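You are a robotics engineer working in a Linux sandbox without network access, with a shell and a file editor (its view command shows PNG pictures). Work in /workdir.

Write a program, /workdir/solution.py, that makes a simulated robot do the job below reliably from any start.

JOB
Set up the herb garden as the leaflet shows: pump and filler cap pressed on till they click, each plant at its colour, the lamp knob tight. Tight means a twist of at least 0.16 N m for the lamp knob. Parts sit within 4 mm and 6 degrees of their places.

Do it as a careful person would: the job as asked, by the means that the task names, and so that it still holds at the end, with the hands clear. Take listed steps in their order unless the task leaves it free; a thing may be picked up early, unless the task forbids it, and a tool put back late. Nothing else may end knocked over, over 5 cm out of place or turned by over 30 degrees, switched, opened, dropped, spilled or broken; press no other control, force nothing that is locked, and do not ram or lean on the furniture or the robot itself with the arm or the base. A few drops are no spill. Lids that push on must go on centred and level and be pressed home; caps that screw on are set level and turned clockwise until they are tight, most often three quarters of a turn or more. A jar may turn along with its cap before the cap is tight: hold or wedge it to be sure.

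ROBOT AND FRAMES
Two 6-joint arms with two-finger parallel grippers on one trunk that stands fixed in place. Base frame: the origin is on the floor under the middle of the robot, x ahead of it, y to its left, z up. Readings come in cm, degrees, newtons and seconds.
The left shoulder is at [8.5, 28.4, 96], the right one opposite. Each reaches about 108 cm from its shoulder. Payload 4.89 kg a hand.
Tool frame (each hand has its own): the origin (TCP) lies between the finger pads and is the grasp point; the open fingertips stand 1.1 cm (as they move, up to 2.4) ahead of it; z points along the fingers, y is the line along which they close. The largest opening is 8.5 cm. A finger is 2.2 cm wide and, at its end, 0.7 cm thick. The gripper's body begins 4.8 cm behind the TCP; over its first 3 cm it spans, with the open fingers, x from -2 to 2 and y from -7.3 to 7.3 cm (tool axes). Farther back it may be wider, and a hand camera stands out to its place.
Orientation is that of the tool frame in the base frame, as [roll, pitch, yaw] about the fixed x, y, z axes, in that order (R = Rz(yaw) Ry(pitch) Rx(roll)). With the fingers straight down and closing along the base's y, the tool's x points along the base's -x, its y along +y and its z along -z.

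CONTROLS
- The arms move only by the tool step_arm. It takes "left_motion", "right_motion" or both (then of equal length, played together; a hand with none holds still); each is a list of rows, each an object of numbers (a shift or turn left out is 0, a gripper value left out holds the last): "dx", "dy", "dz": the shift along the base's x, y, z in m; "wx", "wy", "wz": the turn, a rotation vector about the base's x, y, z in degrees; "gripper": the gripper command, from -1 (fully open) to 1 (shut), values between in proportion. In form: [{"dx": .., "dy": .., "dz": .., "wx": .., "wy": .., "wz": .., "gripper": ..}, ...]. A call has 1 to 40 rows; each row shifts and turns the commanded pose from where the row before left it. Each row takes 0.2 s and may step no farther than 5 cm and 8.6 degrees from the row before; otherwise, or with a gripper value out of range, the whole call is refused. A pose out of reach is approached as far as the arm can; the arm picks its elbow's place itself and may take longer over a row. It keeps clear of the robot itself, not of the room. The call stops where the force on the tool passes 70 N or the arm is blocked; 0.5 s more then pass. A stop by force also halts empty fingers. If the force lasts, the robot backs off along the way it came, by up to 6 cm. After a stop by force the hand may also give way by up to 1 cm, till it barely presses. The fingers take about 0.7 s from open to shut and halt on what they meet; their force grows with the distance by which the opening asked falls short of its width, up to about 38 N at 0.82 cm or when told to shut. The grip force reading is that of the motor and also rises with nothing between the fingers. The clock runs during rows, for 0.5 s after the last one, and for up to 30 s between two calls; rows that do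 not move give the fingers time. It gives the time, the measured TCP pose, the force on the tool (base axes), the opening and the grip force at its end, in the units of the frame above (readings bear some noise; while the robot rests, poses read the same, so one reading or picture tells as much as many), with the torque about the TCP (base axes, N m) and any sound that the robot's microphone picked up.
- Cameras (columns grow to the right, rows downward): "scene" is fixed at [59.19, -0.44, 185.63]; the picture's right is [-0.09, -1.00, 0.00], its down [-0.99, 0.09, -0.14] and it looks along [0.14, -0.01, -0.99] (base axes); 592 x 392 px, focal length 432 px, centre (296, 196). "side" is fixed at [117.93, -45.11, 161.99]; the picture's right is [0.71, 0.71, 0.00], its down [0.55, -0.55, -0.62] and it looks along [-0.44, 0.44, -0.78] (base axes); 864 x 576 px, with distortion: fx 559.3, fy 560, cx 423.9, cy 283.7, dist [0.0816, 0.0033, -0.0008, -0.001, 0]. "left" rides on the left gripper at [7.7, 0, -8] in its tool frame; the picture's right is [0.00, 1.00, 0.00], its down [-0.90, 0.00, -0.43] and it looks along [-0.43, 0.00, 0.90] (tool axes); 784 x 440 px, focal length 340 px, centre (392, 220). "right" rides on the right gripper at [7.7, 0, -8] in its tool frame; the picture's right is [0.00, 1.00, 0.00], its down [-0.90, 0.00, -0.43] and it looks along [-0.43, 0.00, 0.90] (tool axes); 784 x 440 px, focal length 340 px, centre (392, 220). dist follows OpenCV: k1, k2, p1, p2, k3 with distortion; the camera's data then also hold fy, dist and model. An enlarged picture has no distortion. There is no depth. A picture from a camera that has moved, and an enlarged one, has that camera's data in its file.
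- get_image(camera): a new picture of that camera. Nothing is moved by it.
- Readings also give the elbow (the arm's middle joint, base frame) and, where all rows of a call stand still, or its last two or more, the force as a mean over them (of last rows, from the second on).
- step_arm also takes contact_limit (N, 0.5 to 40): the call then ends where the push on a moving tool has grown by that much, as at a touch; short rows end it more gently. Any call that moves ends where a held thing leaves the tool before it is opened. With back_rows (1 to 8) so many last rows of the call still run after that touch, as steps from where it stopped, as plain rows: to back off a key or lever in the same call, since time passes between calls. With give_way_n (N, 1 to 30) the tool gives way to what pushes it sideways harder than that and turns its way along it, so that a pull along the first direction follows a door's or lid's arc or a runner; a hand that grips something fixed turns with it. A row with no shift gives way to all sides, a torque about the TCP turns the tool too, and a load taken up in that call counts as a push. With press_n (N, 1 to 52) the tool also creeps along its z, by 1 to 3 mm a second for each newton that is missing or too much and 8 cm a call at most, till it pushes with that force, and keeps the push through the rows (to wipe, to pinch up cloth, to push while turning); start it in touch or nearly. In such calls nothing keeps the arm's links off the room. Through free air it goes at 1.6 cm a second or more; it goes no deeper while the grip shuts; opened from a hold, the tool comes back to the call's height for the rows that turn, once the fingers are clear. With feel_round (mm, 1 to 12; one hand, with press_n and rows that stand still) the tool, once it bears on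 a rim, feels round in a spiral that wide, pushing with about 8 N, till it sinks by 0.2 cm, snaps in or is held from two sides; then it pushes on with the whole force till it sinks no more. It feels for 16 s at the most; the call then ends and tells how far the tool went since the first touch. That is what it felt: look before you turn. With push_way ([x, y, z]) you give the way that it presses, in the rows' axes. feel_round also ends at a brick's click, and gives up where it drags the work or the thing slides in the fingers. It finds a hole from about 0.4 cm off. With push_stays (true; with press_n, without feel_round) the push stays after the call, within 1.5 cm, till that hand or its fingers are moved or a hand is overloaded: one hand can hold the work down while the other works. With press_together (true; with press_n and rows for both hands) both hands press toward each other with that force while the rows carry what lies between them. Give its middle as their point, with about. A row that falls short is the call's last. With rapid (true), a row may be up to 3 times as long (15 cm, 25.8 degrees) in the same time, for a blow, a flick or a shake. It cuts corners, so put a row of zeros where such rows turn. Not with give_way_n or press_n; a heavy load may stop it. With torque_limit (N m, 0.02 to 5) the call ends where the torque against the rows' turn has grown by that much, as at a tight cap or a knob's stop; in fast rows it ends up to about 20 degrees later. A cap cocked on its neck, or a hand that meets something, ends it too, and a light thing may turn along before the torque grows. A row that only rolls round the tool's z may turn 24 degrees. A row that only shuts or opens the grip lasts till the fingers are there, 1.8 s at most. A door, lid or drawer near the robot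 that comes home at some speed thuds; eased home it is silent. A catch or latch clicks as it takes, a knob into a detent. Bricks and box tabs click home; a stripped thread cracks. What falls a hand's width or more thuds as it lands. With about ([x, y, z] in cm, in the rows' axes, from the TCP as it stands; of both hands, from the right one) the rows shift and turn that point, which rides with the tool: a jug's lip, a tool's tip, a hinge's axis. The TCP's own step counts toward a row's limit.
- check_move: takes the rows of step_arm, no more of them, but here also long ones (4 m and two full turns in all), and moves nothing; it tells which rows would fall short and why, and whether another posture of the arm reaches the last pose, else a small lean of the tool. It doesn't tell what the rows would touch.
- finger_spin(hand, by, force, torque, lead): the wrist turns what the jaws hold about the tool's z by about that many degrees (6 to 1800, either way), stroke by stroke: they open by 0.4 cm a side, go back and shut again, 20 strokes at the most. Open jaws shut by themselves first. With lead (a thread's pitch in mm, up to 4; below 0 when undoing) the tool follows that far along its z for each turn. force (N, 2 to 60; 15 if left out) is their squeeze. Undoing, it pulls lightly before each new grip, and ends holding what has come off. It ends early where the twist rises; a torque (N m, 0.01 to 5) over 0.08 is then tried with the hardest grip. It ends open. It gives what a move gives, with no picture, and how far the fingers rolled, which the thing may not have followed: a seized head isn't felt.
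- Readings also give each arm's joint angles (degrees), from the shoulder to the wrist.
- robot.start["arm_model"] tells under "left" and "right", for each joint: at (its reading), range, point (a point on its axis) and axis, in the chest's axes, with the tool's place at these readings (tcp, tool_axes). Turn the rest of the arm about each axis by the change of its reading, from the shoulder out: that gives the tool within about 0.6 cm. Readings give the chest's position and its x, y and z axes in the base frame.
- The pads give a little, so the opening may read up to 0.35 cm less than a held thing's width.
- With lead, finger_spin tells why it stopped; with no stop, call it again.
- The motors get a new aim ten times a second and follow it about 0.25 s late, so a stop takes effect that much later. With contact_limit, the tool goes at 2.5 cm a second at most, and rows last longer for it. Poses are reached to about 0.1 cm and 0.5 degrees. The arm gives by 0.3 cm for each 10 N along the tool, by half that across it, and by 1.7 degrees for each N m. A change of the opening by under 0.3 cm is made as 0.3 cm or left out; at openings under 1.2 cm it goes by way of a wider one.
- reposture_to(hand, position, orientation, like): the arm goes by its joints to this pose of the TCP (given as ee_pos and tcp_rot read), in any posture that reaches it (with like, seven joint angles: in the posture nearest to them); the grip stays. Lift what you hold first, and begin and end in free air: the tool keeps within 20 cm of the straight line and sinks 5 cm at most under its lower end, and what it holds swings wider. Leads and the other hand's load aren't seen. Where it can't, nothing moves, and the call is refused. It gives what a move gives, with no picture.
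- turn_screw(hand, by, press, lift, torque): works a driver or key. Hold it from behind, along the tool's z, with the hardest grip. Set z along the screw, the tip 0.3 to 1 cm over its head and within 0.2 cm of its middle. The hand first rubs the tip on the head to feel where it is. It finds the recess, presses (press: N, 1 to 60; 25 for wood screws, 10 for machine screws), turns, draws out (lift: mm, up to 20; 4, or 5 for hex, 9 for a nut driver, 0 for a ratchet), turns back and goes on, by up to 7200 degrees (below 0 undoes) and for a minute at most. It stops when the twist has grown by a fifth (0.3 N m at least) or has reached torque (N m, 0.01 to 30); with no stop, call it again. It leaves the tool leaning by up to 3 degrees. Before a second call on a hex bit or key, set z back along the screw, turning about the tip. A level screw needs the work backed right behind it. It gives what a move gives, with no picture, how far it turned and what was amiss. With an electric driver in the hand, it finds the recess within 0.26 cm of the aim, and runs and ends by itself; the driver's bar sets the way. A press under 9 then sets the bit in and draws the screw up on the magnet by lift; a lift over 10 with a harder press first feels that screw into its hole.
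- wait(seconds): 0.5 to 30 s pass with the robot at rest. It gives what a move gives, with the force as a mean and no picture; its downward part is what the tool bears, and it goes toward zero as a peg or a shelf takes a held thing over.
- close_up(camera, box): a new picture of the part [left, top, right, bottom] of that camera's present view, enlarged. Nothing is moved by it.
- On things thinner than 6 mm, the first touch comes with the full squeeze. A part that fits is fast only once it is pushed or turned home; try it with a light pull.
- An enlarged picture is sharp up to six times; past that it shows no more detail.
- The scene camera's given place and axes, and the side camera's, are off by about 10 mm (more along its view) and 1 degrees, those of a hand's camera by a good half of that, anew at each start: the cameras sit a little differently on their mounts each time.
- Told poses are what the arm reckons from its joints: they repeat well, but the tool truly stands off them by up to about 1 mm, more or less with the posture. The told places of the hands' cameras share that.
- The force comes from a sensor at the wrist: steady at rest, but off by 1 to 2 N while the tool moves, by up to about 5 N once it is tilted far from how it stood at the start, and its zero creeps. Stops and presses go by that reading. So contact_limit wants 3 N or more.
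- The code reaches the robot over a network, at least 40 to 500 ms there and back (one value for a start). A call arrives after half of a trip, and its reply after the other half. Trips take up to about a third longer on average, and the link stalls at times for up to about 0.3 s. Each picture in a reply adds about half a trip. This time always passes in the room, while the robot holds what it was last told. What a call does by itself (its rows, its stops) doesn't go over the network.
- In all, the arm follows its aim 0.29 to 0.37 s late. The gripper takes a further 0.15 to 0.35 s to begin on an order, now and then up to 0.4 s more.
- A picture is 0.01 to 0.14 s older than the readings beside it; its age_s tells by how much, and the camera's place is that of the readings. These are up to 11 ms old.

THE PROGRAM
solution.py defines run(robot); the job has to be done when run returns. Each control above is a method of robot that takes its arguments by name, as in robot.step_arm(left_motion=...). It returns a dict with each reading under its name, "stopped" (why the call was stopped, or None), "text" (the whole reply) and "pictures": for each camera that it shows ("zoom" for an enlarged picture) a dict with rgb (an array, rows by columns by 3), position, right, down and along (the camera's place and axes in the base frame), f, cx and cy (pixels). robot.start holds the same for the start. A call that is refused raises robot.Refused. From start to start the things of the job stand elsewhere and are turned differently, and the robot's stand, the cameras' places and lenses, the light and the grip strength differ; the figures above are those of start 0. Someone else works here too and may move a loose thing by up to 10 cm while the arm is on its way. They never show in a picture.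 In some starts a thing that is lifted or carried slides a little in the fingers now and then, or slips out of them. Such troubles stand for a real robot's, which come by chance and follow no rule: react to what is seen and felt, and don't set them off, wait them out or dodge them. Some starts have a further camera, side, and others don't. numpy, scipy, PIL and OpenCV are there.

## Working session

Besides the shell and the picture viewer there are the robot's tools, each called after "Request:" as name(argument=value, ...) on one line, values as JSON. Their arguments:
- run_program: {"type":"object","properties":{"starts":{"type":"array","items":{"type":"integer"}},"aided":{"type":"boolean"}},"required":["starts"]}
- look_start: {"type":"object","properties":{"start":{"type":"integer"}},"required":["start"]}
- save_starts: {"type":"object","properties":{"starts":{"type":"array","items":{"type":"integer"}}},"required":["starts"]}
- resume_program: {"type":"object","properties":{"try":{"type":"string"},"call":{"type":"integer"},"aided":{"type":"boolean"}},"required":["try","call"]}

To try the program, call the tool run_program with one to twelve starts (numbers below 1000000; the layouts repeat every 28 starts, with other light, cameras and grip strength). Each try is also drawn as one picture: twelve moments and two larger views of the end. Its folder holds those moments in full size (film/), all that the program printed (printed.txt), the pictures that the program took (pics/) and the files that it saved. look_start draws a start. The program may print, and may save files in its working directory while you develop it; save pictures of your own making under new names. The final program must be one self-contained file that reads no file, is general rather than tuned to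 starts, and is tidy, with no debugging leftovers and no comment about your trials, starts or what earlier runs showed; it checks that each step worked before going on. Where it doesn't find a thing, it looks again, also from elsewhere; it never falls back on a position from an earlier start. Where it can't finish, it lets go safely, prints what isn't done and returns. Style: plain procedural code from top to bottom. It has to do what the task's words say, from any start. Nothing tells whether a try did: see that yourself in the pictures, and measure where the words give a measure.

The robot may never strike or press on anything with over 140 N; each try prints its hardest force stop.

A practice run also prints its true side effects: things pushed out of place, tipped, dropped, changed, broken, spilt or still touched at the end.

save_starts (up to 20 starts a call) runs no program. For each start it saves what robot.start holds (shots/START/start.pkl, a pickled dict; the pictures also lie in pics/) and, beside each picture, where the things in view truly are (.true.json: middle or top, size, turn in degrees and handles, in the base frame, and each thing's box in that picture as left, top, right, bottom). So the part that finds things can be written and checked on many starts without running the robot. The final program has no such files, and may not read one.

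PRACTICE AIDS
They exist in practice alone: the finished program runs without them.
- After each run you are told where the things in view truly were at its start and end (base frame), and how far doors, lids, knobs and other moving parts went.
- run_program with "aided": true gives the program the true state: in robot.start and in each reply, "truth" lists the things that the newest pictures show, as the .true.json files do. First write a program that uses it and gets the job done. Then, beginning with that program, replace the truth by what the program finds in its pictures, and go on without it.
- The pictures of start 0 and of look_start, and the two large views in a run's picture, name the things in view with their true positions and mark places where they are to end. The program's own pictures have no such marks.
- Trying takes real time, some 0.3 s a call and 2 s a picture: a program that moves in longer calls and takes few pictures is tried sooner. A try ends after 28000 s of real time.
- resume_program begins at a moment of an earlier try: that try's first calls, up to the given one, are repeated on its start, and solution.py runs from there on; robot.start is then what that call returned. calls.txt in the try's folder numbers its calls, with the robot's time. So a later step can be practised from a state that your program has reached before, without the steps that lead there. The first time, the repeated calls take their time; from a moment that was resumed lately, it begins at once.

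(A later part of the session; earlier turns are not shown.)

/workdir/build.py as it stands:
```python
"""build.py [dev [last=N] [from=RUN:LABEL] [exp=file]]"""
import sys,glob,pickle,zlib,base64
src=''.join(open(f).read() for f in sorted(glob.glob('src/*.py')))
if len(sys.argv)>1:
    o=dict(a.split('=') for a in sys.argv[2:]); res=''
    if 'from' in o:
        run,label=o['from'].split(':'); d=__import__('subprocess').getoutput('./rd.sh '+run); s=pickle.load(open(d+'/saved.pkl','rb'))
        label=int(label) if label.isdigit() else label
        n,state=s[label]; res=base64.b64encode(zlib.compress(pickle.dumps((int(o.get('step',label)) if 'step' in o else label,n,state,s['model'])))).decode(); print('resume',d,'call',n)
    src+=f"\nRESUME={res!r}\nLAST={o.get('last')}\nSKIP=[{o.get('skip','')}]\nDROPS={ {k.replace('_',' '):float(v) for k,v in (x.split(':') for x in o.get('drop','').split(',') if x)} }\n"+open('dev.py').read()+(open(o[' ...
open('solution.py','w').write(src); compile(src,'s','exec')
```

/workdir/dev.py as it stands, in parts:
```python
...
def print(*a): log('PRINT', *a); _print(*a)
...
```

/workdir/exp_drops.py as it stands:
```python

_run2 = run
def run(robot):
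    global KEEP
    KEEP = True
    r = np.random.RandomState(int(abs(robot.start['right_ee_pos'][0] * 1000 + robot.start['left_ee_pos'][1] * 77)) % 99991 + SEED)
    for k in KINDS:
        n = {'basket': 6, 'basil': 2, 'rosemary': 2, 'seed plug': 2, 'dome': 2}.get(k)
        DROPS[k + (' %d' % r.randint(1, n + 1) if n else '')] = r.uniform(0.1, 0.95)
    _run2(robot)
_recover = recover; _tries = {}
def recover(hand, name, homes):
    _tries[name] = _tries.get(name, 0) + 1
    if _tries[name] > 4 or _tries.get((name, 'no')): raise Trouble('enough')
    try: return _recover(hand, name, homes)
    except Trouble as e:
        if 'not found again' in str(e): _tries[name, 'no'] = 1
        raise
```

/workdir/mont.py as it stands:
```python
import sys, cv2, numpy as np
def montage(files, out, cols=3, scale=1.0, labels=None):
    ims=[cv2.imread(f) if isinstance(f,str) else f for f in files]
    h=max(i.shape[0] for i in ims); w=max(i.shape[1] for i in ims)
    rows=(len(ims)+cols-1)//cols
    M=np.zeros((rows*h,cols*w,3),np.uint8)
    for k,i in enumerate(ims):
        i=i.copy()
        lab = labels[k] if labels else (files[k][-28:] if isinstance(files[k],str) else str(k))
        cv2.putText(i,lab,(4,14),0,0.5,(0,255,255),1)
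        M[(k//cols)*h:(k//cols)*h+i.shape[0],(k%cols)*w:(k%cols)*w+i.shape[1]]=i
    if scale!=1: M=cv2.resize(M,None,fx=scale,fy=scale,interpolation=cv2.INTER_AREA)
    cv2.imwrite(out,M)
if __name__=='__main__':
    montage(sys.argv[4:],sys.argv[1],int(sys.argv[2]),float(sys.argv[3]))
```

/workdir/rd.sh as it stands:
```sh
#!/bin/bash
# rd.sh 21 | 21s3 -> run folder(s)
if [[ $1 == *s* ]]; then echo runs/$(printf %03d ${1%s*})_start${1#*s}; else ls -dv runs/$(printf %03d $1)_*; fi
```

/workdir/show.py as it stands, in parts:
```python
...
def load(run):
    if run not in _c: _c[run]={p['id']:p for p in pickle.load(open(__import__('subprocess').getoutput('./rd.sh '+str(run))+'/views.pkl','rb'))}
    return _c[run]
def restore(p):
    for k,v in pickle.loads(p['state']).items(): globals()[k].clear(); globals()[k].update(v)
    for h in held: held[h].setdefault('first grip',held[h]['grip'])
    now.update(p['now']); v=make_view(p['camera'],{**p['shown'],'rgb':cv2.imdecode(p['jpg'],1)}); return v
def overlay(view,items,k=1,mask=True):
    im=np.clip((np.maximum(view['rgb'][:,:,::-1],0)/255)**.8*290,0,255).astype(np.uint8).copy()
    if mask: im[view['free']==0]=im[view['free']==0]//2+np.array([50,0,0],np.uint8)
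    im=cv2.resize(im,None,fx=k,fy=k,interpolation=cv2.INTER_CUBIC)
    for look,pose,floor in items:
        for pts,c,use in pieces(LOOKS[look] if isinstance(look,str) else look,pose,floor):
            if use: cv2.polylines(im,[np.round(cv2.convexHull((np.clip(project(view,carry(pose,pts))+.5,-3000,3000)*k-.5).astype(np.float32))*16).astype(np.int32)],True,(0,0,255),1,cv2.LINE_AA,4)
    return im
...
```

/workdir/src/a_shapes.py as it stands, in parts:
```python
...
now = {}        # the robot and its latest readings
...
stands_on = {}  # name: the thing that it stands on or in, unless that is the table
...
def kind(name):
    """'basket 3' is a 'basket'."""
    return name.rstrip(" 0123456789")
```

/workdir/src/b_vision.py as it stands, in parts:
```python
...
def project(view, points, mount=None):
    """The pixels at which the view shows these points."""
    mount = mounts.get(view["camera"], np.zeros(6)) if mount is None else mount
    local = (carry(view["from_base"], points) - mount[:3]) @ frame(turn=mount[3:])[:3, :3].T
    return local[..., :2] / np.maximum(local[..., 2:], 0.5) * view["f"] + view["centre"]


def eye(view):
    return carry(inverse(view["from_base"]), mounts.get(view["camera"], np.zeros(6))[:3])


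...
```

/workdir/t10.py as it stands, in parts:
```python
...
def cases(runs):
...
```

View /workdir/v/a.png

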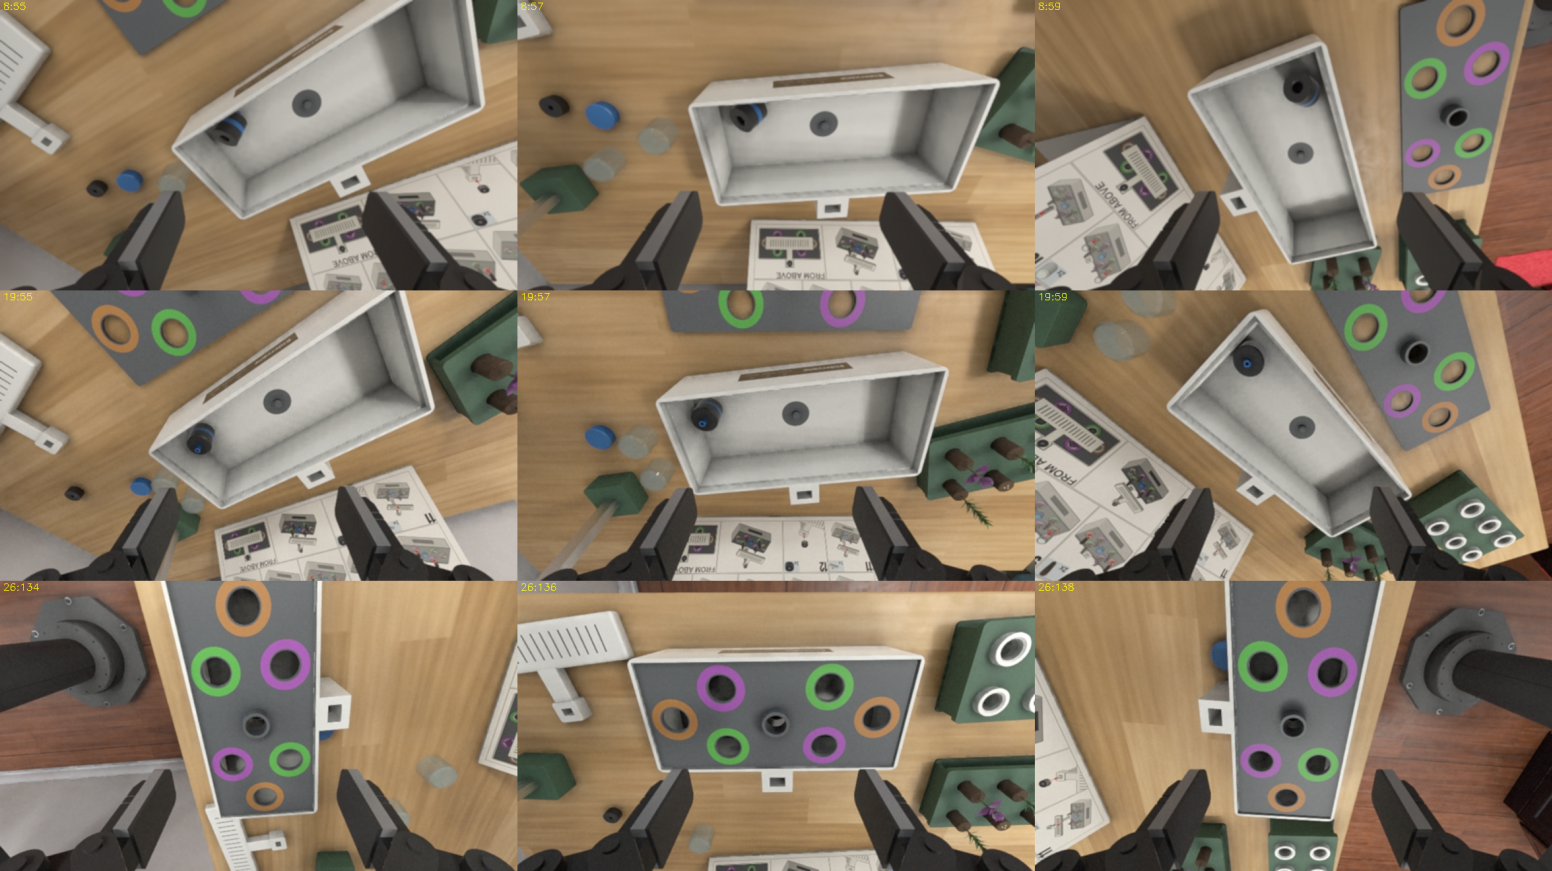

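```bash
cd /workdir && cp exp_drops.py exp_d2.py; cat >> exp_d2.py <<'E'
SEED=2; KINDS=['basket','basket','basket','basil','rosemary','seed plug','dome','post','lamp','knob']
_install2 = install
def install(name, carrier, *a):
    if kind(carrier) == 'basket' and stands_on.get(carrier) != 'deck': return
    return _install2(name, carrier, *a)
E
python3 build.py dev exp=exp_d2.py; nproc
```

```text
2
```

Request:
run_program(starts=[0,3,7,10,14,17,21,25], aided=true)

```text
start 0: the program ran to its end; ended at 2520 s after 672 calls; force stops 0; side effects: none; picture: runs/058_start0/film.png
truly, at the start (base frame, cm): garden tank middle [89.2, 4.0, 78.1], turned -85.0 degrees; planting deck middle [69.6, 4.8, 75.1], turned -88.0 degrees; grow basket middle [71.7, 41.4, 76.9], turned -116.0 degrees; purple basil seedling middle [95.5, 42.8, 78.8], turned -73.0 degrees; grow basket middle [69.0, 35.8, 76.9], turned -116.0 degrees; purple basil seedling middle [93.1, 29.1, 78.8], turned -23.0 degrees; grow basket middle [66.3, 30.2, 76.9], turned -116.0 degrees; rosemary seedling middle [99.1, 30.9, 79.9], turned 27.0 degrees; grow basket middle [77.3, 38.7, 76.9], turned -116.0 degrees; rosemary seedling middle [91.3, 35.1, 79.9], turned 77.0 degrees; grow basket middle [74.6, 33.1, 76.9], turned -116.0 degrees; seed plug middle [89.6, 41.0, 77.2], turned 127.0 degrees; grow basket middle [71.9, 27.5, 76.9], turned -116.0 degrees; seed plug middle [97.3, 36.8, 77.2], turned 177.0 degrees; clear dome middle [90.4, -17.7, 75.8], turned -64.0 degrees; clear dome middle [98.4, -26.5, 75.8], turned -104.0 degrees
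truly, at the end (base frame, cm): garden tank middle [74.1, 0.0, 78.1], turned -90.0 degrees; planting deck middle [72.4, 0.1, 82.5], turned -90.0 degrees; grow basket middle [68.8, 5.9, 80.5], turned -120.0 degrees; purple basil seedling middle [76.0, 5.9, 82.8], turned -17.0 degrees; grow basket middle [68.8, -5.7, 80.5], turned -149.0 degrees; purple basil seedling middle [95.7, 32.0, 78.7], turned 166.0 degrees; grow basket middle [72.4, -11.4, 80.5], turned -45.0 degrees; rosemary seedling middle [81.0, 3.3, 79.4], turned 70.0 degrees; grow basket middle [72.3, 11.6, 80.5], turned 151.0 degrees; rosemary seedling middle [68.7, 5.9, 83.9], turned 90.0 degrees; grow basket middle [75.9, 5.8, 80.5], turned -143.0 degrees; seed plug middle [72.3, -11.5, 81.2], turned -53.0 degrees; grow basket middle [75.9, -5.8, 80.5], turned -52.0 degrees; seed plug middle [72.2, 11.5, 81.3], turned -119.0 degrees; clear dome middle [72.3, -11.4, 83.8], turned -69.0 degrees; clear dome middle [72.4, 11.6, 83.8], turned -116.0 degrees
basket 2: dropped for practice
basket 3: dropped for practice
basket 4: dropped for practice
basket 4: it was pushed into the open
basket 4: it was pushed into the open
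basket 4: the right hand has no room or reach to grip the basket 4
basil 1: dropped for practice
basil 1: there is no room to grip the basil 1
basil 1: there is no room to grip the basil 1
basil 1: there is no room to grip the basil 1
basil 1: there is no room to grip the basil 1
basil 1: there is no room to grip the basil 1
basil 1: there is no room to grip the basil 1
basil 1: there is no room to grip the basil 1
rosemary 1: dropped for practice
rosemary 1: it was not found again
rosemary 1: enough
rosemary 1: enough
rosemary 1: enough
rosemary 1: enough
rosemary 1: enough
rosemary 1: enough
seed plug 1: dropped for practice
dome 2: dropped for practice
post: dropped for practice
lamp: dropped for practice
lamp: it was pushed into the open
lamp: it was not found again
lamp: enough
lamp: enough
lamp: enough
lamp: enough
lamp: enough
Stopped: the lamp could not be put in its place. Not done: the lamp, the knob.

start 3: the program ran to its end; ended at 1712 s after 523 calls; force stops 0; side effects: none; picture: runs/058_start3/film.png
truly, at the start (base frame, cm): garden tank middle [89.4, 5.1, 78.1], turned -90.0 degrees; planting deck middle [72.2, 1.0, 75.1], turned -91.0 degrees; grow basket middle [67.7, 37.4, 76.9], turned -64.0 degrees; purple basil seedling middle [95.8, 43.8, 78.8], turned -81.0 degrees; grow basket middle [70.3, 31.8, 76.9], turned -64.0 degrees; purple basil seedling middle [91.5, 30.6, 78.8], turned -31.0 degrees; grow basket middle [73.0, 26.2, 76.9], turned -64.0 degrees; rosemary seedling middle [97.6, 31.6, 79.9], turned 19.0 degrees; grow basket middle [73.2, 40.0, 76.9], turned -64.0 degrees; rosemary seedling middle [90.6, 36.8, 79.9], turned 69.0 degrees; grow basket middle [75.9, 34.5, 76.9], turned -64.0 degrees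; seed plug middle [89.6, 42.9, 77.2], turned 119.0 degrees; grow basket middle [78.6, 28.9, 76.9], turned -64.0 degrees; seed plug middle [96.7, 37.7, 77.2], turned 169.0 degrees; clear dome middle [95.7, -17.4, 75.8], turned -81.0 degrees; clear dome middle [94.6, -29.8, 75.8], turned -108.0 degrees
truly, at the end (base frame, cm): garden tank middle [75.4, -2.7, 78.1], turned -90.0 degrees; planting deck middle [73.8, -2.6, 82.5], turned -90.0 degrees; grow basket middle [70.2, 3.2, 80.5], turned -67.0 degrees; purple basil seedling middle [93.1, 36.8, 78.5], turned -24.0 degrees; grow basket middle [70.2, -8.4, 80.5], turned -44.0 degrees; purple basil seedling middle [70.1, -8.3, 82.8], turned -39.0 degrees; grow basket middle [73.8, -14.1, 80.5], turned -135.0 degrees; rosemary seedling middle [77.4, -8.6, 83.9], turned 59.0 degrees; grow basket middle [73.8, 9.0, 80.5], turned 34.0 degrees; rosemary seedling middle [70.2, 3.1, 83.9], turned 120.0 degrees; grow basket middle [77.3, 3.2, 80.5], turned -45.0 degrees; seed plug middle [73.8, -14.1, 81.2], turned 120.0 degrees; grow basket middle [77.3, -8.6, 80.5], turned 36.0 degrees; seed plug middle [73.8, 9.1, 81.2], turned -167.0 degrees; clear dome middle [73.7, -14.0, 83.8], turned -30.0 degrees; clear dome middle [73.7, 8.9, 83.8], turned -106.0 degrees
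basket 2: dropped for practice
basket 5: dropped for practice
basket 6: dropped for practice
basil 2: dropped for practice
basil 2: there is no room to grip the basil 2
basil 2: there is no room to grip the basil 2
basil 2: there is no room to grip the basil 2
basil 2: there is no room to grip the basil 2
basil 2: there is no room to grip the basil 2
basil 2: there is no room to grip the basil 2
basil 2: there is no room to grip the basil 2
rosemary 1: dropped for practice
seed plug 1: dropped for practice
dome 1: dropped for practice
post: dropped for practice
post: it was not found again
post: enough
post: enough
post: enough
post: enough
post: enough
post: enough
Stopped: the post could not be put in its place. Not done: the post, the lamp, the knob.

start 7: the program ran to its end; ended at 2278 s after 569 calls; force stops 0; side effects: none; picture: runs/058_start7/film.png
truly, at the start (base frame, cm): garden tank middle [90.9, 3.1, 78.1], turned -80.0 degrees; planting deck middle [69.7, 1.3, 75.1], turned -94.0 degrees; grow basket middle [65.8, 41.6, 76.9], turned -84.0 degrees; purple basil seedling middle [89.3, 39.4, 78.8], turned -73.0 degrees; grow basket middle [66.5, 35.4, 76.9], turned -84.0 degrees; purple basil seedling middle [87.0, 25.7, 78.8], turned -23.0 degrees; grow basket middle [67.1, 29.2, 76.9], turned -84.0 degrees; rosemary seedling middle [92.9, 27.6, 79.9], turned 27.0 degrees; grow basket middle [72.0, 42.2, 76.9], turned -84.0 degrees; rosemary seedling middle [85.2, 31.7, 79.9], turned 77.0 degrees; grow basket middle [72.7, 36.1, 76.9], turned -84.0 degrees; seed plug middle [83.3, 37.6, 77.2], turned 127.0 degrees; grow basket middle [73.3, 29.9, 76.9], turned -84.0 degrees; seed plug middle [91.1, 33.5, 77.2], turned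 177.0 degrees; clear dome middle [94.3, -18.9, 75.8], turned -77.0 degrees; clear dome middle [93.2, -29.3, 75.8], turned -91.0 degrees
truly, at the end (base frame, cm): garden tank middle [73.7, 1.0, 78.1], turned -91.0 degrees; planting deck middle [72.0, 1.1, 82.5], turned -91.0 degrees; grow basket middle [68.6, 6.9, 80.5], turned -93.0 degrees; purple basil seedling middle [87.3, 7.9, 75.1], turned -132.0 degrees; grow basket middle [68.3, -4.7, 80.5], turned -122.0 degrees; purple basil seedling middle [68.2, -4.7, 82.8], turned -20.0 degrees; grow basket middle [71.8, -10.4, 80.5], turned -140.0 degrees; rosemary seedling middle [76.8, -5.0, 84.4], turned 48.0 degrees; grow basket middle [72.2, 12.5, 80.5], turned -14.0 degrees; rosemary seedling middle [62.0, 0.5, 75.1], turned -169.0 degrees; grow basket middle [75.6, 6.7, 80.5], turned -38.0 degrees; seed plug middle [71.8, -10.4, 81.3], turned 123.0 degrees; grow basket middle [75.3, -4.8, 81.3], turned -24.0 degrees; seed plug middle [72.1, 12.5, 81.2], turned 152.0 degrees; clear dome middle [71.6, -10.5, 83.8], turned -85.0 degrees; clear dome middle [72.3, 12.6, 83.8], turned -92.0 degrees
basket 3: dropped for practice
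basket 5: dropped for practice
basket 6: it slipped out of the fingers
basil 2: dropped for practice
basil 2: it was not found again
basil 2: enough
basil 2: enough
basil 2: enough
basil 2: enough
basil 2: enough
basil 2: enough
rosemary 2: dropped for practice
rosemary 2: it was not found again
rosemary 2: enough
rosemary 2: enough
rosemary 2: enough
rosemary 2: enough
rosemary 2: enough
rosemary 2: enough
seed plug 2: dropped for practice
dome 1: dropped for practice
post: dropped for practice
lamp: dropped for practice
lamp: the left camera cannot be brought over the place
lamp: it was not found again
lamp: enough
lamp: enough
lamp: enough
lamp: enough
lamp: enough
Stopped: the lamp could not be put in its place. Not done: the lamp, the knob.

start 10: the program ran to its end; ended at 2216 s after 599 calls; force stops 0; side effects: none; picture: runs/058_start10/film.png
truly, at the start (base frame, cm): garden tank middle [90.0, 1.7, 78.1], turned -93.0 degrees; planting deck middle [72.0, 5.1, 75.1], turned -91.0 degrees; grow basket middle [69.9, 41.1, 76.9], turned -91.0 degrees; purple basil seedling middle [92.0, 38.6, 78.8], turned -88.0 degrees; grow basket middle [69.8, 34.9, 76.9], turned -91.0 degrees; purple basil seedling middle [86.3, 26.0, 78.8], turned -38.0 degrees; grow basket middle [69.7, 28.7, 76.9], turned -91.0 degrees; rosemary seedling middle [92.5, 26.2, 79.9], turned 12.0 degrees; grow basket middle [76.1, 41.0, 76.9], turned -91.0 degrees; rosemary seedling middle [86.0, 32.2, 79.9], turned 62.0 degrees; grow basket middle [76.0, 34.8, 76.9], turned -91.0 degrees; seed plug middle [85.8, 38.4, 77.2], turned 112.0 degrees; grow basket middle [75.9, 28.6, 76.9], turned -91.0 degrees; seed plug middle [92.2, 32.4, 77.2], turned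 162.0 degrees; clear dome middle [99.7, -17.9, 75.8], turned -78.0 degrees; clear dome middle [100.3, -25.8, 75.8], turned -69.0 degrees
truly, at the end (base frame, cm): garden tank middle [74.0, 0.9, 78.1], turned -90.0 degrees; planting deck middle [72.2, 0.9, 82.5], turned -90.0 degrees; grow basket middle [68.6, 6.7, 80.5], turned -89.0 degrees; purple basil seedling middle [75.8, 6.7, 82.8], turned 9.0 degrees; grow basket middle [68.7, -5.0, 80.5], turned -146.0 degrees; purple basil seedling middle [68.6, -5.1, 82.8], turned -49.0 degrees; grow basket middle [72.3, -10.7, 80.5], turned -52.0 degrees; rosemary seedling middle [88.9, 22.1, 77.3], turned 21.0 degrees; grow basket middle [72.3, 12.5, 80.5], turned 94.0 degrees; rosemary seedling middle [68.6, 6.7, 83.9], turned 31.0 degrees; grow basket middle [75.9, 6.7, 80.5], turned -134.0 degrees; seed plug middle [72.3, -10.7, 81.2], turned -1.0 degrees; grow basket middle [75.9, -4.8, 80.5], turned -149.0 degrees; seed plug middle [72.3, 12.5, 81.2], turned -178.0 degrees; clear dome middle [72.4, -10.7, 83.8], turned -106.0 degrees; clear dome middle [72.4, 12.4, 83.8], turned -44.0 degrees
basket 1: dropped for practice
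basket 6: dropped for practice
basket 6: the fingers met something on their way down to the basket 6
basket 6: the left hand has no room or reach to grip the basket 6
basil 2: dropped for practice
basil 2: there is no room or reach to set the basil 2 in its place
rosemary 1: dropped for practice
rosemary 1: it was not found again
rosemary 1: enough
rosemary 1: enough
rosemary 1: enough
rosemary 1: enough
rosemary 1: enough
rosemary 1: enough
seed plug 1: dropped for practice
dome 2: dropped for practice
post: dropped for practice
post: there is no room to grip the post
post: there is no room to grip the post
post: there is no room to grip the post
post: there is no room to grip the post
post: there is no room to grip the post
post: there is no room to grip the post
post: there is no room to grip the post
Stopped: the post could not be put in its place. Not done: the post, the lamp, the knob.

start 14: the program ran to its end; ended at 2264 s after 574 calls; force stops 0; side effects: none; picture: runs/058_start14/film.png
truly, at the start (base frame, cm): garden tank middle [87.7, 5.5, 78.1], turned -89.0 degrees; planting deck middle [68.7, 5.8, 75.1], turned -90.0 degrees; grow basket middle [69.8, 39.4, 76.9], turned -92.0 degrees; purple basil seedling middle [96.4, 41.1, 78.8], turned -117.0 degrees; grow basket middle [69.6, 33.2, 76.9], turned -92.0 degrees; purple basil seedling middle [85.2, 32.9, 78.8], turned -67.0 degrees; grow basket middle [69.3, 27.0, 76.9], turned -92.0 degrees; rosemary seedling middle [90.7, 30.1, 79.9], turned -17.0 degrees; grow basket middle [76.0, 39.2, 76.9], turned -92.0 degrees; rosemary seedling middle [88.0, 38.5, 79.9], turned 33.0 degrees; grow basket middle [75.8, 33.0, 76.9], turned -92.0 degrees; seed plug middle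 [90.9, 44.0, 77.2], turned 83.0 degrees; grow basket middle [75.5, 26.8, 76.9], turned -92.0 degrees; seed plug middle [93.6, 35.6, 77.2], turned 133.0 degrees; clear dome middle [102.6, -18.0, 75.8], turned -87.0 degrees; clear dome middle [93.7, -20.5, 75.8], turned -82.0 degrees
truly, at the end (base frame, cm): garden tank middle [71.5, 3.6, 78.1], turned -90.0 degrees; planting deck middle [69.8, 3.6, 82.5], turned -90.0 degrees; grow basket middle [66.2, 9.4, 80.5], turned -99.0 degrees; purple basil seedling middle [73.2, 9.4, 82.8], turned -180.0 degrees; grow basket middle [66.2, -2.3, 80.5], turned -135.0 degrees; purple basil seedling middle [86.6, -16.6, 75.1], turned 162.0 degrees; grow basket middle [69.8, -7.9, 80.5], turned -46.0 degrees; rosemary seedling middle [73.4, -2.2, 83.9], turned -24.0 degrees; grow basket middle [69.8, 15.1, 80.5], turned 180.0 degrees; rosemary seedling middle [66.3, 9.3, 83.9], turned 105.0 degrees; grow basket middle [73.3, 9.4, 80.5], turned -161.0 degrees; seed plug middle [69.9, -8.0, 81.2], turned 92.0 degrees; grow basket middle [73.3, -2.2, 80.5], turned -139.0 degrees; seed plug middle [69.8, 15.1, 81.2], turned 169.0 degrees; clear dome middle [69.7, -7.9, 83.8], turned -46.0 degrees; clear dome middle [69.7, 15.1, 83.8], turned -81.0 degrees
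deck: the fingers met something on their way down to the deck
basket 4: dropped for practice
basket 5: dropped for practice
basil 1: dropped for practice
basil 1: the right hand has no room or reach to grip the basil 1
basil 1: it was pushed into the open
basil 1: it slipped out of the fingers
basil 1: it was not found again
basil 1: enough
basil 1: enough
basil 1: enough
rosemary 2: dropped for practice
seed plug 2: dropped for practice
dome 1: dropped for practice
post: dropped for practice
post: the right camera cannot be brought over the place
post: the right camera cannot be brought over the place
post: the right camera cannot be brought over the place
post: the right camera cannot be brought over the place
post: enough
post: enough
post: enough
Stopped: the post could not be put in its place. Not done: the post, the lamp, the knob.

start 17: the program ran to its end; ended at 2048 s after 565 calls; force stops 0; side effects: none; picture: runs/058_start17/film.png
truly, at the start (base frame, cm): garden tank middle [88.2, 5.2, 78.1], turned -89.0 degrees; planting deck middle [70.2, 4.3, 75.1], turned -93.0 degrees; grow basket middle [65.8, 39.7, 76.9], turned -84.0 degrees; purple basil seedling middle [92.8, 41.5, 78.8], turned -70.0 degrees; grow basket middle [66.4, 33.5, 76.9], turned -84.0 degrees; purple basil seedling middle [91.2, 27.7, 78.8], turned -20.0 degrees; grow basket middle [67.0, 27.3, 76.9], turned -84.0 degrees; rosemary seedling middle [97.0, 29.8, 79.9], turned 30.0 degrees; grow basket middle [72.0, 40.3, 76.9], turned -84.0 degrees; rosemary seedling middle [89.0, 33.5, 79.9], turned 80.0 degrees; grow basket middle [72.6, 34.1, 76.9], turned -84.0 degrees; seed plug middle [86.9, 39.4, 77.2], turned 130.0 degrees; grow basket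 middle [73.2, 27.9, 76.9], turned -84.0 degrees; seed plug middle [94.9, 35.7, 77.2], turned -180.0 degrees; clear dome middle [91.2, -18.5, 75.8], turned -68.0 degrees; clear dome middle [102.6, -15.2, 75.8], turned -100.0 degrees
truly, at the end (base frame, cm): garden tank middle [70.7, 5.2, 78.1], turned -90.0 degrees; planting deck middle [69.1, 5.2, 82.5], turned -90.0 degrees; grow basket middle [65.5, 11.1, 80.5], turned -102.0 degrees; purple basil seedling middle [88.2, 12.9, 75.1], turned 123.0 degrees; grow basket middle [65.5, -0.6, 80.5], turned -47.0 degrees; purple basil seedling middle [72.6, 11.0, 82.8], turned -8.0 degrees; grow basket middle [69.0, -6.3, 80.5], turned -123.0 degrees; rosemary seedling middle [72.6, -0.6, 83.9], turned 40.0 degrees; grow basket middle [69.2, 16.7, 80.5], turned 12.0 degrees; rosemary seedling middle [69.2, 16.7, 83.9], turned 27.0 degrees; grow basket middle [72.6, 11.0, 80.5], turned -142.0 degrees; seed plug middle [69.1, -6.3, 81.2], turned 124.0 degrees; grow basket middle [72.7, -0.7, 80.5], turned -30.0 degrees; seed plug middle [85.4, 19.0, 75.0], turned 56.0 degrees; clear dome middle [69.0, -6.3, 83.8], turned -68.0 degrees; clear dome middle [91.9, -2.1, 76.1], turned -1.0 degrees
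basket 4: dropped for practice
basket 5: dropped for practice
basil 2: dropped for practice
rosemary 2: dropped for practice
rosemary 2: it was not found again
rosemary 2: enough
rosemary 2: enough
rosemary 2: enough
rosemary 2: enough
rosemary 2: enough
rosemary 2: enough
seed plug 2: dropped for practice
dome 2: dropped for practice
dome 2: it did not go in
dome 2: it did not go in
dome 2: it did not go in
dome 2: it did not go in
dome 2: it did not go in
dome 2: it did not go in
dome 2: it did not go in
post: dropped for practice
post: there is no room to grip the post
post: there is no room to grip the post
post: there is no room to grip the post
post: there is no room to grip the post
post: there is no room to grip the post
post: there is no room to grip the post
post: there is no room to grip the post
Stopped: the post could not be put in its place. Not done: the post, the lamp, the knob.

start 21: the program ran to its end; ended at 2117 s after 543 calls; force stops 0; side effects: none; picture: runs/058_start21/film.png
truly, at the start (base frame, cm): garden tank middle [92.9, 3.2, 78.1], turned -94.0 degrees; planting deck middle [70.9, 6.8, 75.1], turned -99.0 degrees; grow basket middle [67.1, 42.4, 76.9], turned -94.0 degrees; purple basil seedling middle [93.9, 41.5, 78.8], turned -114.0 degrees; grow basket middle [66.7, 36.2, 76.9], turned -94.0 degrees; purple basil seedling middle [83.1, 32.7, 78.8], turned -64.0 degrees; grow basket middle [66.3, 30.0, 76.9], turned -94.0 degrees; rosemary seedling middle [88.8, 30.2, 79.9], turned -14.0 degrees; grow basket middle [73.3, 42.0, 76.9], turned -94.0 degrees; rosemary seedling middle [85.7, 38.4, 79.9], turned 36.0 degrees; grow basket middle [72.9, 35.8, 76.9], turned -94.0 degrees; seed plug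 middle [88.2, 44.0, 77.2], turned 86.0 degrees; grow basket middle [72.5, 29.6, 76.9], turned -94.0 degrees; seed plug middle [91.3, 35.8, 77.2], turned 136.0 degrees; clear dome middle [91.8, -18.0, 75.8], turned -81.0 degrees; clear dome middle [94.7, -30.2, 75.8], turned -75.0 degrees
truly, at the end (base frame, cm): garden tank middle [70.2, 6.2, 78.1], turned -89.0 degrees; planting deck middle [68.6, 6.0, 82.5], turned -89.0 degrees; grow basket middle [64.9, 11.7, 80.5], turned -89.0 degrees; purple basil seedling middle [76.4, 30.2, 75.2], turned -177.0 degrees; grow basket middle [65.0, 0.2, 80.5], turned 161.0 degrees; purple basil seedling middle [64.9, 0.1, 82.8], turned -26.0 degrees; grow basket middle [68.9, -5.4, 80.5], turned -52.0 degrees; rosemary seedling middle [72.3, 0.3, 83.9], turned -18.0 degrees; grow basket middle [68.3, 17.6, 80.5], turned -179.0 degrees; rosemary seedling middle [64.8, 11.7, 83.9], turned 168.0 degrees; grow basket middle [72.0, 11.9, 80.5], turned -117.0 degrees; seed plug middle [68.9, -5.3, 81.2], turned 62.0 degrees; grow basket middle [72.3, 0.3, 80.5], turned -148.0 degrees; seed plug middle [68.2, 17.5, 81.3], turned 132.0 degrees; clear dome middle [68.3, 17.6, 83.8], turned -79.0 degrees; clear dome middle [68.9, -5.3, 83.8], turned 61.0 degrees
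basket 1: dropped for practice
basket 3: dropped for practice
basket 4: dropped for practice
basil 2: dropped for practice
basil 2: it was not found again
basil 2: enough
basil 2: enough
basil 2: enough
basil 2: enough
basil 2: enough
basil 2: enough
rosemary 2: dropped for practice
seed plug 1: dropped for practice
dome 1: dropped for practice
post: dropped for practice
post: it was not found again
post: enough
post: enough
post: enough
post: enough
post: enough
post: enough
Stopped: the post could not be put in its place. Not done: the post, the lamp, the knob.

start 25: the program ran to its end; ended at 2577 s after 804 calls; force stops 0; side effects: herb dome0 on the floor; picture: runs/058_start25/film.png
truly, at the start (base frame, cm): garden tank middle [89.7, 4.6, 78.1], turned -84.0 degrees; planting deck middle [69.5, 3.4, 75.1], turned -90.0 degrees; grow basket middle [67.4, 44.0, 76.9], turned -88.0 degrees; purple basil seedling middle [95.5, 42.6, 78.8], turned -110.0 degrees; grow basket middle [67.6, 37.9, 76.9], turned -88.0 degrees; purple basil seedling middle [85.5, 33.0, 78.8], turned -60.0 degrees; grow basket middle [67.8, 31.7, 76.9], turned -88.0 degrees; rosemary seedling middle [91.3, 30.9, 79.9], turned -10.0 degrees; grow basket middle [73.6, 44.2, 76.9], turned -88.0 degrees; rosemary seedling middle [87.6, 38.8, 79.9], turned 40.0 degrees; grow basket middle [73.8, 38.0, 76.9], turned -88.0 degrees; seed plug middle [89.7, 44.7, 77.2], turned 90.0 degrees; grow basket middle [74.0, 31.8, 76.9], turned -88.0 degrees; seed plug middle [93.4, 36.7, 77.2], turned 140.0 degrees; clear dome middle [96.8, -17.9, 75.8], turned -90.0 degrees; clear dome middle [94.6, -28.5, 75.8], turned -108.0 degrees
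truly, at the end (base frame, cm): garden tank middle [72.0, 4.3, 78.1], turned -90.0 degrees; planting deck middle [70.3, 4.3, 82.5], turned -90.0 degrees; grow basket middle [66.7, 10.1, 80.5], turned -91.0 degrees; purple basil seedling middle [73.7, 10.1, 82.8], turned 165.0 degrees; grow basket middle [71.0, 17.1, 83.3], turned 161.0 degrees; purple basil seedling middle [92.7, -1.7, 75.1], turned -70.0 degrees; grow basket middle [70.3, -7.1, 80.5], turned -129.0 degrees; rosemary seedling middle [73.8, -1.5, 83.9], turned -20.0 degrees; grow basket middle [73.6, 44.3, 76.9], turned -88.0 degrees; rosemary seedling middle [66.6, 10.1, 83.9], turned -1.0 degrees; grow basket middle [73.8, 10.1, 80.5], turned -130.0 degrees; seed plug middle [70.2, -7.2, 81.2], turned 64.0 degrees; grow basket middle [73.9, -1.5, 80.5], turned -30.0 degrees; seed plug middle [93.4, 36.7, 77.2], turned 140.0 degrees; clear dome middle [67.6, 10.9, 1.8], turned -19.0 degrees; clear dome middle [70.3, -7.1, 83.8], turned -97.0 degrees
basket 3: dropped for practice
basket 3: the fingers did not close on the basket 3
basket 3: the right hand has no room or reach to grip the basket 3
basket 3: the fingers did not close on the basket 3
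basket 3: the fingers met something on their way down to the basket 3
basket 3: the fingers met something on their way down to the basket 3
basket 3: the fingers met something on their way down to the basket 3
basket 3: the fingers met something on their way down to the basket 3
basket 4: dropped for practice
basket 6: there is no room to grip the basket 6
basket 6: there is no room to grip the basket 6
basket 6: there is no room to grip the basket 6
basket 6: there is no room to grip the basket 6
basket 6: there is no room to grip the basket 6
basket 6: there is no room to grip the basket 6
basket 6: there is no room to grip the basket 6
basket 6: there is no room to grip the basket 6
basil 1: dropped for practice
basil 1: it slipped out of the fingers
basil 1: it met nothing at its place
basil 1: it met nothing at its place
basil 1: it met nothing at its place
basil 1: it met nothing at its place
basil 1: it met nothing at its place
basil 1: it met nothing at its place
rosemary 2: dropped for practice
rosemary 2: it is not where it was
rosemary 2: it is not where it was
seed plug 1: dropped for practice
dome 1: dropped for practice
dome 2: it did not go in
dome 2: it did not go in
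dome 2: it met nothing at its place
post: dropped for practice
post: the right hand has no room or reach to grip the post
post: it was pushed into the open
post: it slipped out of the fingers
lamp: dropped for practice
knob: dropped for practice
knob: there is no room to grip the knob
knob: there is no room to grip the knob
knob: there is no room to grip the knob
knob: there is no room to grip the knob
knob: there is no room to grip the knob
knob: there is no room to grip the knob
knob: there is no room to grip the knob
Stopped: the knob could not be put in its place. Not done: the knob.
```

```bash
cd /workdir && python3 build.py
for s in 0 3 7 10 14 17 21 25; do echo == $s; grep -E "DROP|GUESS|PRINT" runs/058_start$s/log.txt | grep -v -E "enough|for practice|Stopped" | sed -E 's/^\[([0-9]+) [0-9]+\]/\1/; s/ \|.*//; s/GUESS [0-9]+s/G/; s/ row.*//; s/PRINT [a-z 0-9]*: /!/' | uniq -f1 | awk '/DROP/{keep=($3~/basil|rosem|post|lamp|knob/)} keep' | cut -c1-45 | tr '\n' ';' | sed 's/;\([0-9]* DROP\)/\n\1/g' | cut -c1-260; echo; done
```

```text
== 0
306 DROP basil 1;316 G 1.41 plant rack 95.8 32.1 78.6 t85;316 !there is no room to grip the basil 1;322 PRINT gave up basil 1
343 DROP rosemary 1;353 G 0.59 basket 2 75.8 -5.7 83.8 t0;361 G 0.71 None 63.4 26.5 79.5 t0;369 G 0.75 None 95.1 25.2 79.5 t0;377 G 0.87 None 92.5 24.1 79.5 t0;385 G 0.80 None 96.9 25.4 75.1 t88;393 G 0.82 None 102.4 27.3 75.1 t88;403 G 0.71 None 73.8 22.0 79.
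544 DROP post;554 G 1.58 None 82.2 -3.7 87.1 t0
579 DROP lamp;589 G 1.48 None 79.6 -29.9 74.8 t0;594 !it was pushed into the open;601 G 0.30 post 91.6 -20.5 96.5 t0;609 G 0.33 post 85.9 -23.7 96.5 t0;619 G 0.23 post 90.4 -33.5 96.5 t0;630 G 0.28 None 132.1 30.2 74.8 t0;639 G 0.30 post 86.4 -27.3 96.5 t0;647

== 3
292 DROP basil 2;302 G 1.45 plant rack 93.0 36.7 78.6 t85;302 !there is no room to grip the basil 2;308 PRINT gave up basil 2
315 DROP rosemary 1;325 G 1.20 None 94.1 18.1 75.1 t88
475 DROP post;485 G 0.75 None 85.2 -4.3 74.7 t90;502 G 0.70 None 85.0 -8.3 74.7 t90;510 G 0.83 tank 80.5 -11.5 75.3 t90;522 G 0.82 tank 80.1 -8.8 76.7 t91;522 !it was not found again;

== 7
240 DROP basil 2;250 G 0.75 None 80.4 -2.4 75.2 t85;269 !it was not found again;269 PRINT gave up basil 2
290 DROP rosemary 2;300 G 0.64 basket 5 70.5 10.6 84.4 t7;308 G 0.67 basket 5 68.3 6.8 83.8 t0;316 G 0.61 None 86.0 21.0 79.5 t0;328 G 0.83 None 85.9 21.1 79.5 t0;343 G 0.69 None 104.3 -4.5 75.1 t88;343 !it was not found again;343 PRINT gave up rosemary 2
444 DROP post;454 G 1.53 None 87.8 -18.6 74.7 t90
494 DROP lamp;504 G 0.50 deck 76.5 -1.7 82.8 t0;516 !the left camera cannot be brought over t;523 G 0.34 deck 77.3 6.6 82.8 t0;534 G 0.18 post 84.9 -15.0 96.5 t0;545 G 0.29 None 132.3 28.4 74.8 t0;554 G 0.34 tank 81.3 2.7 75.1 t0;562 G 0.35 tank 78.7 -2.1 75.1

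== 10
270 DROP basil 2;280 G 1.17 None 101.8 44.1 75.2 t85;302 !there is no room or reach to set the bas
344 DROP rosemary 1;354 G 0.53 basket 2 76.0 -4.8 83.8 t0;362 G 0.64 None 67.3 23.8 75.1 t88;372 G 0.68 None 67.5 23.3 75.1 t88;380 G 0.59 basket 2 90.7 35.0 83.8 t0;388 G 0.58 None 67.2 23.8 75.1 t88;398 G 0.62 basket 2 76.1 -5.0 83.8 t0;412 G 0.59 tank 72.7 
545 DROP post;555 G 0.75 None 90.0 -28.1 86.9 t0;563 G 0.37 None 110.3 32.2 87.1 t0;580 G 0.81 None 115.7 -8.1 75.0 t90;592 G 1.18 None 107.2 -6.8 74.7 t90;592 !there is no room to grip the post;

== 14
232 DROP basil 1;242 G 1.47 None 88.0 17.3 75.2 t85;259 !the right hand has no room or reach to g;265 !it was pushed into the open;272 G 0.88 None 95.4 6.7 75.2 t85;288 G 0.61 None 108.6 32.8 75.2 t85;300 G 1.16 None 95.5 6.8 75.2 t85;323 !it slipped out of th
397 DROP rosemary 2;407 G 1.24 deck 69.0 14.5 83.7 t97
535 DROP post;545 G 0.69 None 80.3 -9.1 75.0 t90;547 !the right camera cannot be brought over ;554 G 0.66 None 79.2 -5.7 75.0 t90;556 !the right camera cannot be brought over ;563 G 0.62 None 79.4 -6.7 75.0 t90;565 !the right camera cannot be brought over ;572

== 17
235 DROP basil 2;245 G 1.04 basket 4 65.4 -0.6 82.9 t0
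281 DROP rosemary 2;291 G 0.55 None 89.5 23.0 79.5 t0;301 G 0.82 basket 5 85.7 36.7 83.8 t0;309 G 0.56 basket 5 85.9 34.5 83.8 t0;323 G 0.62 basket 5 86.0 36.7 83.8 t0;334 G 0.67 None 61.7 -31.6 75.1 t88;336 !it was not found again;336 PRINT gave up rosemary 2
540 DROP post;550 G 0.66 None 79.8 -12.0 74.7 t90;558 G 1.03 None 113.8 -16.3 74.9 t87;558 !there is no room to grip the post;

== 21
255 DROP basil 2;265 G 0.48 None 90.6 25.4 75.2 t85;281 G 0.63 None 76.3 39.1 75.2 t85;290 !it was not found again;290 PRINT gave up basil 2
311 DROP rosemary 2;321 G 1.15 plant rack 85.3 38.7 78.5 t88
478 DROP post;488 G 0.94 deck 64.5 -5.2 84.6 t87;496 G 0.77 None 59.2 -44.5 75.0 t90;508 G 0.90 deck 74.3 4.9 82.7 t90;517 G 0.82 None 114.9 27.2 74.7 t90;528 G 0.75 tank 75.5 -9.6 75.9 t102;537 G 0.76 deck 74.7 -1.9 83.0 t90;542 !it was not found again;

== 25
274 DROP basil 1;284 G 1.18 None 86.9 24.7 75.2 t85;292 !it slipped out of the fingers;301 G 1.00 None 94.9 15.5 75.2 t85;338 !it met nothing at its place;392 PRINT gave up basil 1
432 DROP rosemary 2;442 G 1.15 None 78.1 25.8 75.1 t88;475 !it is not where it was;482 G 1.25 None 92.9 7.3 75.1 t88;515 !it is not where it was;522 G 1.23 None 94.4 9.4 75.1 t88
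671 DROP post;681 G 1.50 None 93.7 -13.2 74.7 t90;684 !the right hand has no room or reach to g;690 !it was pushed into the open;697 G 1.70 None 89.6 -22.3 74.7 t90;720 !it slipped out of the fingers;729 G 1.44 None 101.0 -19.7 74.7 t90
754 DROP lamp;764 G 1.77 None 73.1 -25.4 74.8 t0
787 DROP knob;797 G 1.44 None 85.5 -3.5 74.7 t0;797 !there is no room to grip the knob;
```

```bash
cd /workdir && cat > cs.py <<'E'
exec(open('show.py').read().split("if __name__")[0])
import types
_st=pickle.load(open('shots/0/start.pkl','rb'))
def rdir(run): r,s=run.split('s'); return 'runs/%03d_start%s'%(int(r),s)
def case(run,call):
    """views and state of the guess made at this call"""
    R=load(run); cs=[pickle.loads(x) for x in pickle.load(open(rdir(run)+'/cases.pkl','rb'))]
    c=min(cs,key=lambda c:abs(c['ids'][-1]-call)); s=pickle.load(open(rdir(run)+'/saved.pkl','rb'))
    now.update({k:v for k,v in _st.items() if k!='pictures'},robot=types.SimpleNamespace(start=dict(_st,arm_model=s['model'])),hand='right')
    views=[restore(R[i]) for i in c['ids']]
    for k,v in c['state'].items(): globals()[k].clear(); globals()[k].update(v)
    return c,views
def crop(v,point,items=(),half=14,size=380,mask=False):
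    x,y=project(v,np.array(point,float)); r=half*v['f']/np.linalg.norm(eye(v)-point); k=max(1,int(round(size/2/r)))
    im=cv2.copyMakeBorder(overlay(v,items,k,mask),1500,1500,1500,1500,cv2.BORDER_CONSTANT); x,y=np.clip([x*k+1500,y*k+1500],r*k+1,np.array(im.shape[1::-1])-r*k-2).astype(int); r=int(r*k)
    return cv2.resize(im[y-r:y+r,x-r:x+r],(size,size),interpolation=cv2.INTER_AREA)
E
cat > t40.py <<'E'
exec(open('cs.py').read())
ims=[];t=[]
for run,call,p in [('58s0',316,(95.7,32,78)),('58s0',353,(81,3.3,79)),('58s3',302,(93,36.8,78)),('58s7',250,(87.3,7.9,75)),('58s7',300,(62,.5,75)),('58s10',354,(88.9,22,77)),('58s14',332,(86.6,-16.6,75)),('58s17',245,(80,10,78)),('58s17',291,(69.2,16.7,84)),('58s21',265,(76.4,30.2,75))]:
    c,views=case(run,call); print(run,call,c['name'],c['spot'].round(0),p)
    for v in views: ims.append(crop(v,p,half=11,size=260)); t.append('%s:%d'%(run[3:],v['id']))
montage(ims,'v/a.png',6,1,t)
E
python3 t40.py
```

```text
58s0 316 basil 1 [91. 26. 74.] (95.7, 32, 78)Traceback (most recent call last):
  File "/workdir/t40.py", line 5, in <module>
    for v in views: ims.append(crop(v,p,half=11,size=260)); t.append('%s:%d'%(run[3:],v['id']))
                                                                                      ~^^^^^^
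KeyError: 'id'
```

View /workdir/v/a.png

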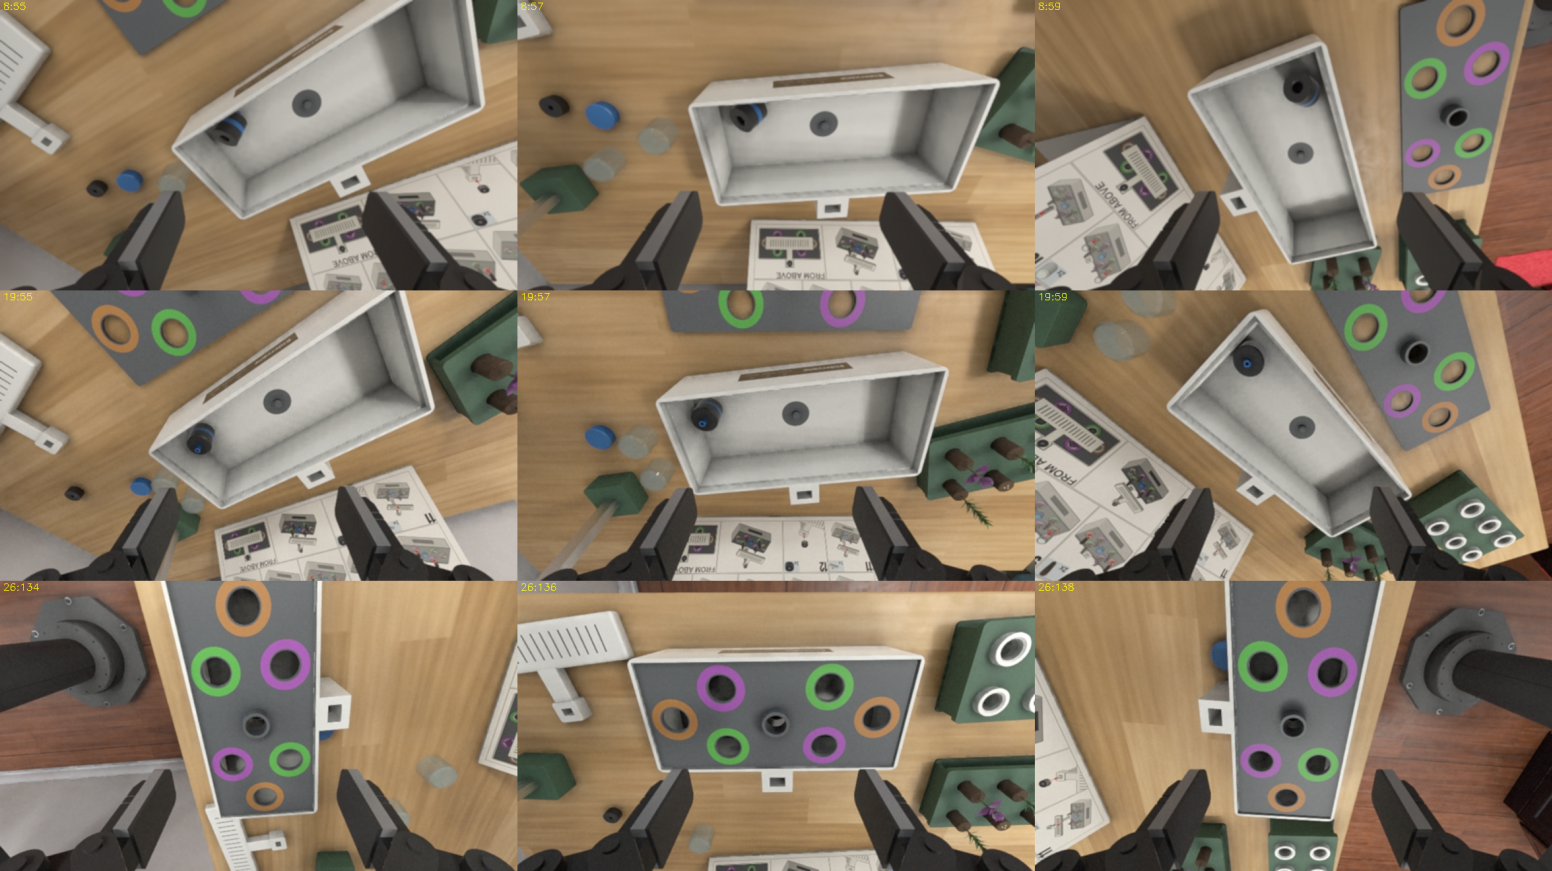

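```bash
cd /workdir && sed -i "s/views=\[restore(R\[i\]) for i in c\['ids'\]\]/views=[dict(restore(R[i]),id=i) for i in c['ids']]/" cs.py && python3 t40.py && python3 -c "
from PIL import Image; print(Image.open('v/a.png').size)"
```

```text
58s0 316 basil 1 [91. 26. 74.] (95.7, 32, 78)
58s0 353 rosemary 1 [78. -3. 74.] (81, 3.3, 79)
58s3 302 basil 2 [94. 41. 74.] (93, 36.8, 78)
58s7 250 basil 2 [77. 10. 74.] (87.3, 7.9, 75)
58s7 300 rosemary 2 [68.  7. 74.] (62, 0.5, 75)
58s10 354 rosemary 1 [86. 15. 74.] (88.9, 22, 77)
58s14 332 basil 1 [71. -3. 74.] (86.6, -16.6, 75)
58s17 245 basil 2 [73. 11. 74.] (80, 10, 78)
58s17 291 rosemary 2 [75. 20. 74.] (69.2, 16.7, 84)
58s21 265 basil 2 [78. 20. 74.] (76.4, 30.2, 75)
(1560, 1300)
```

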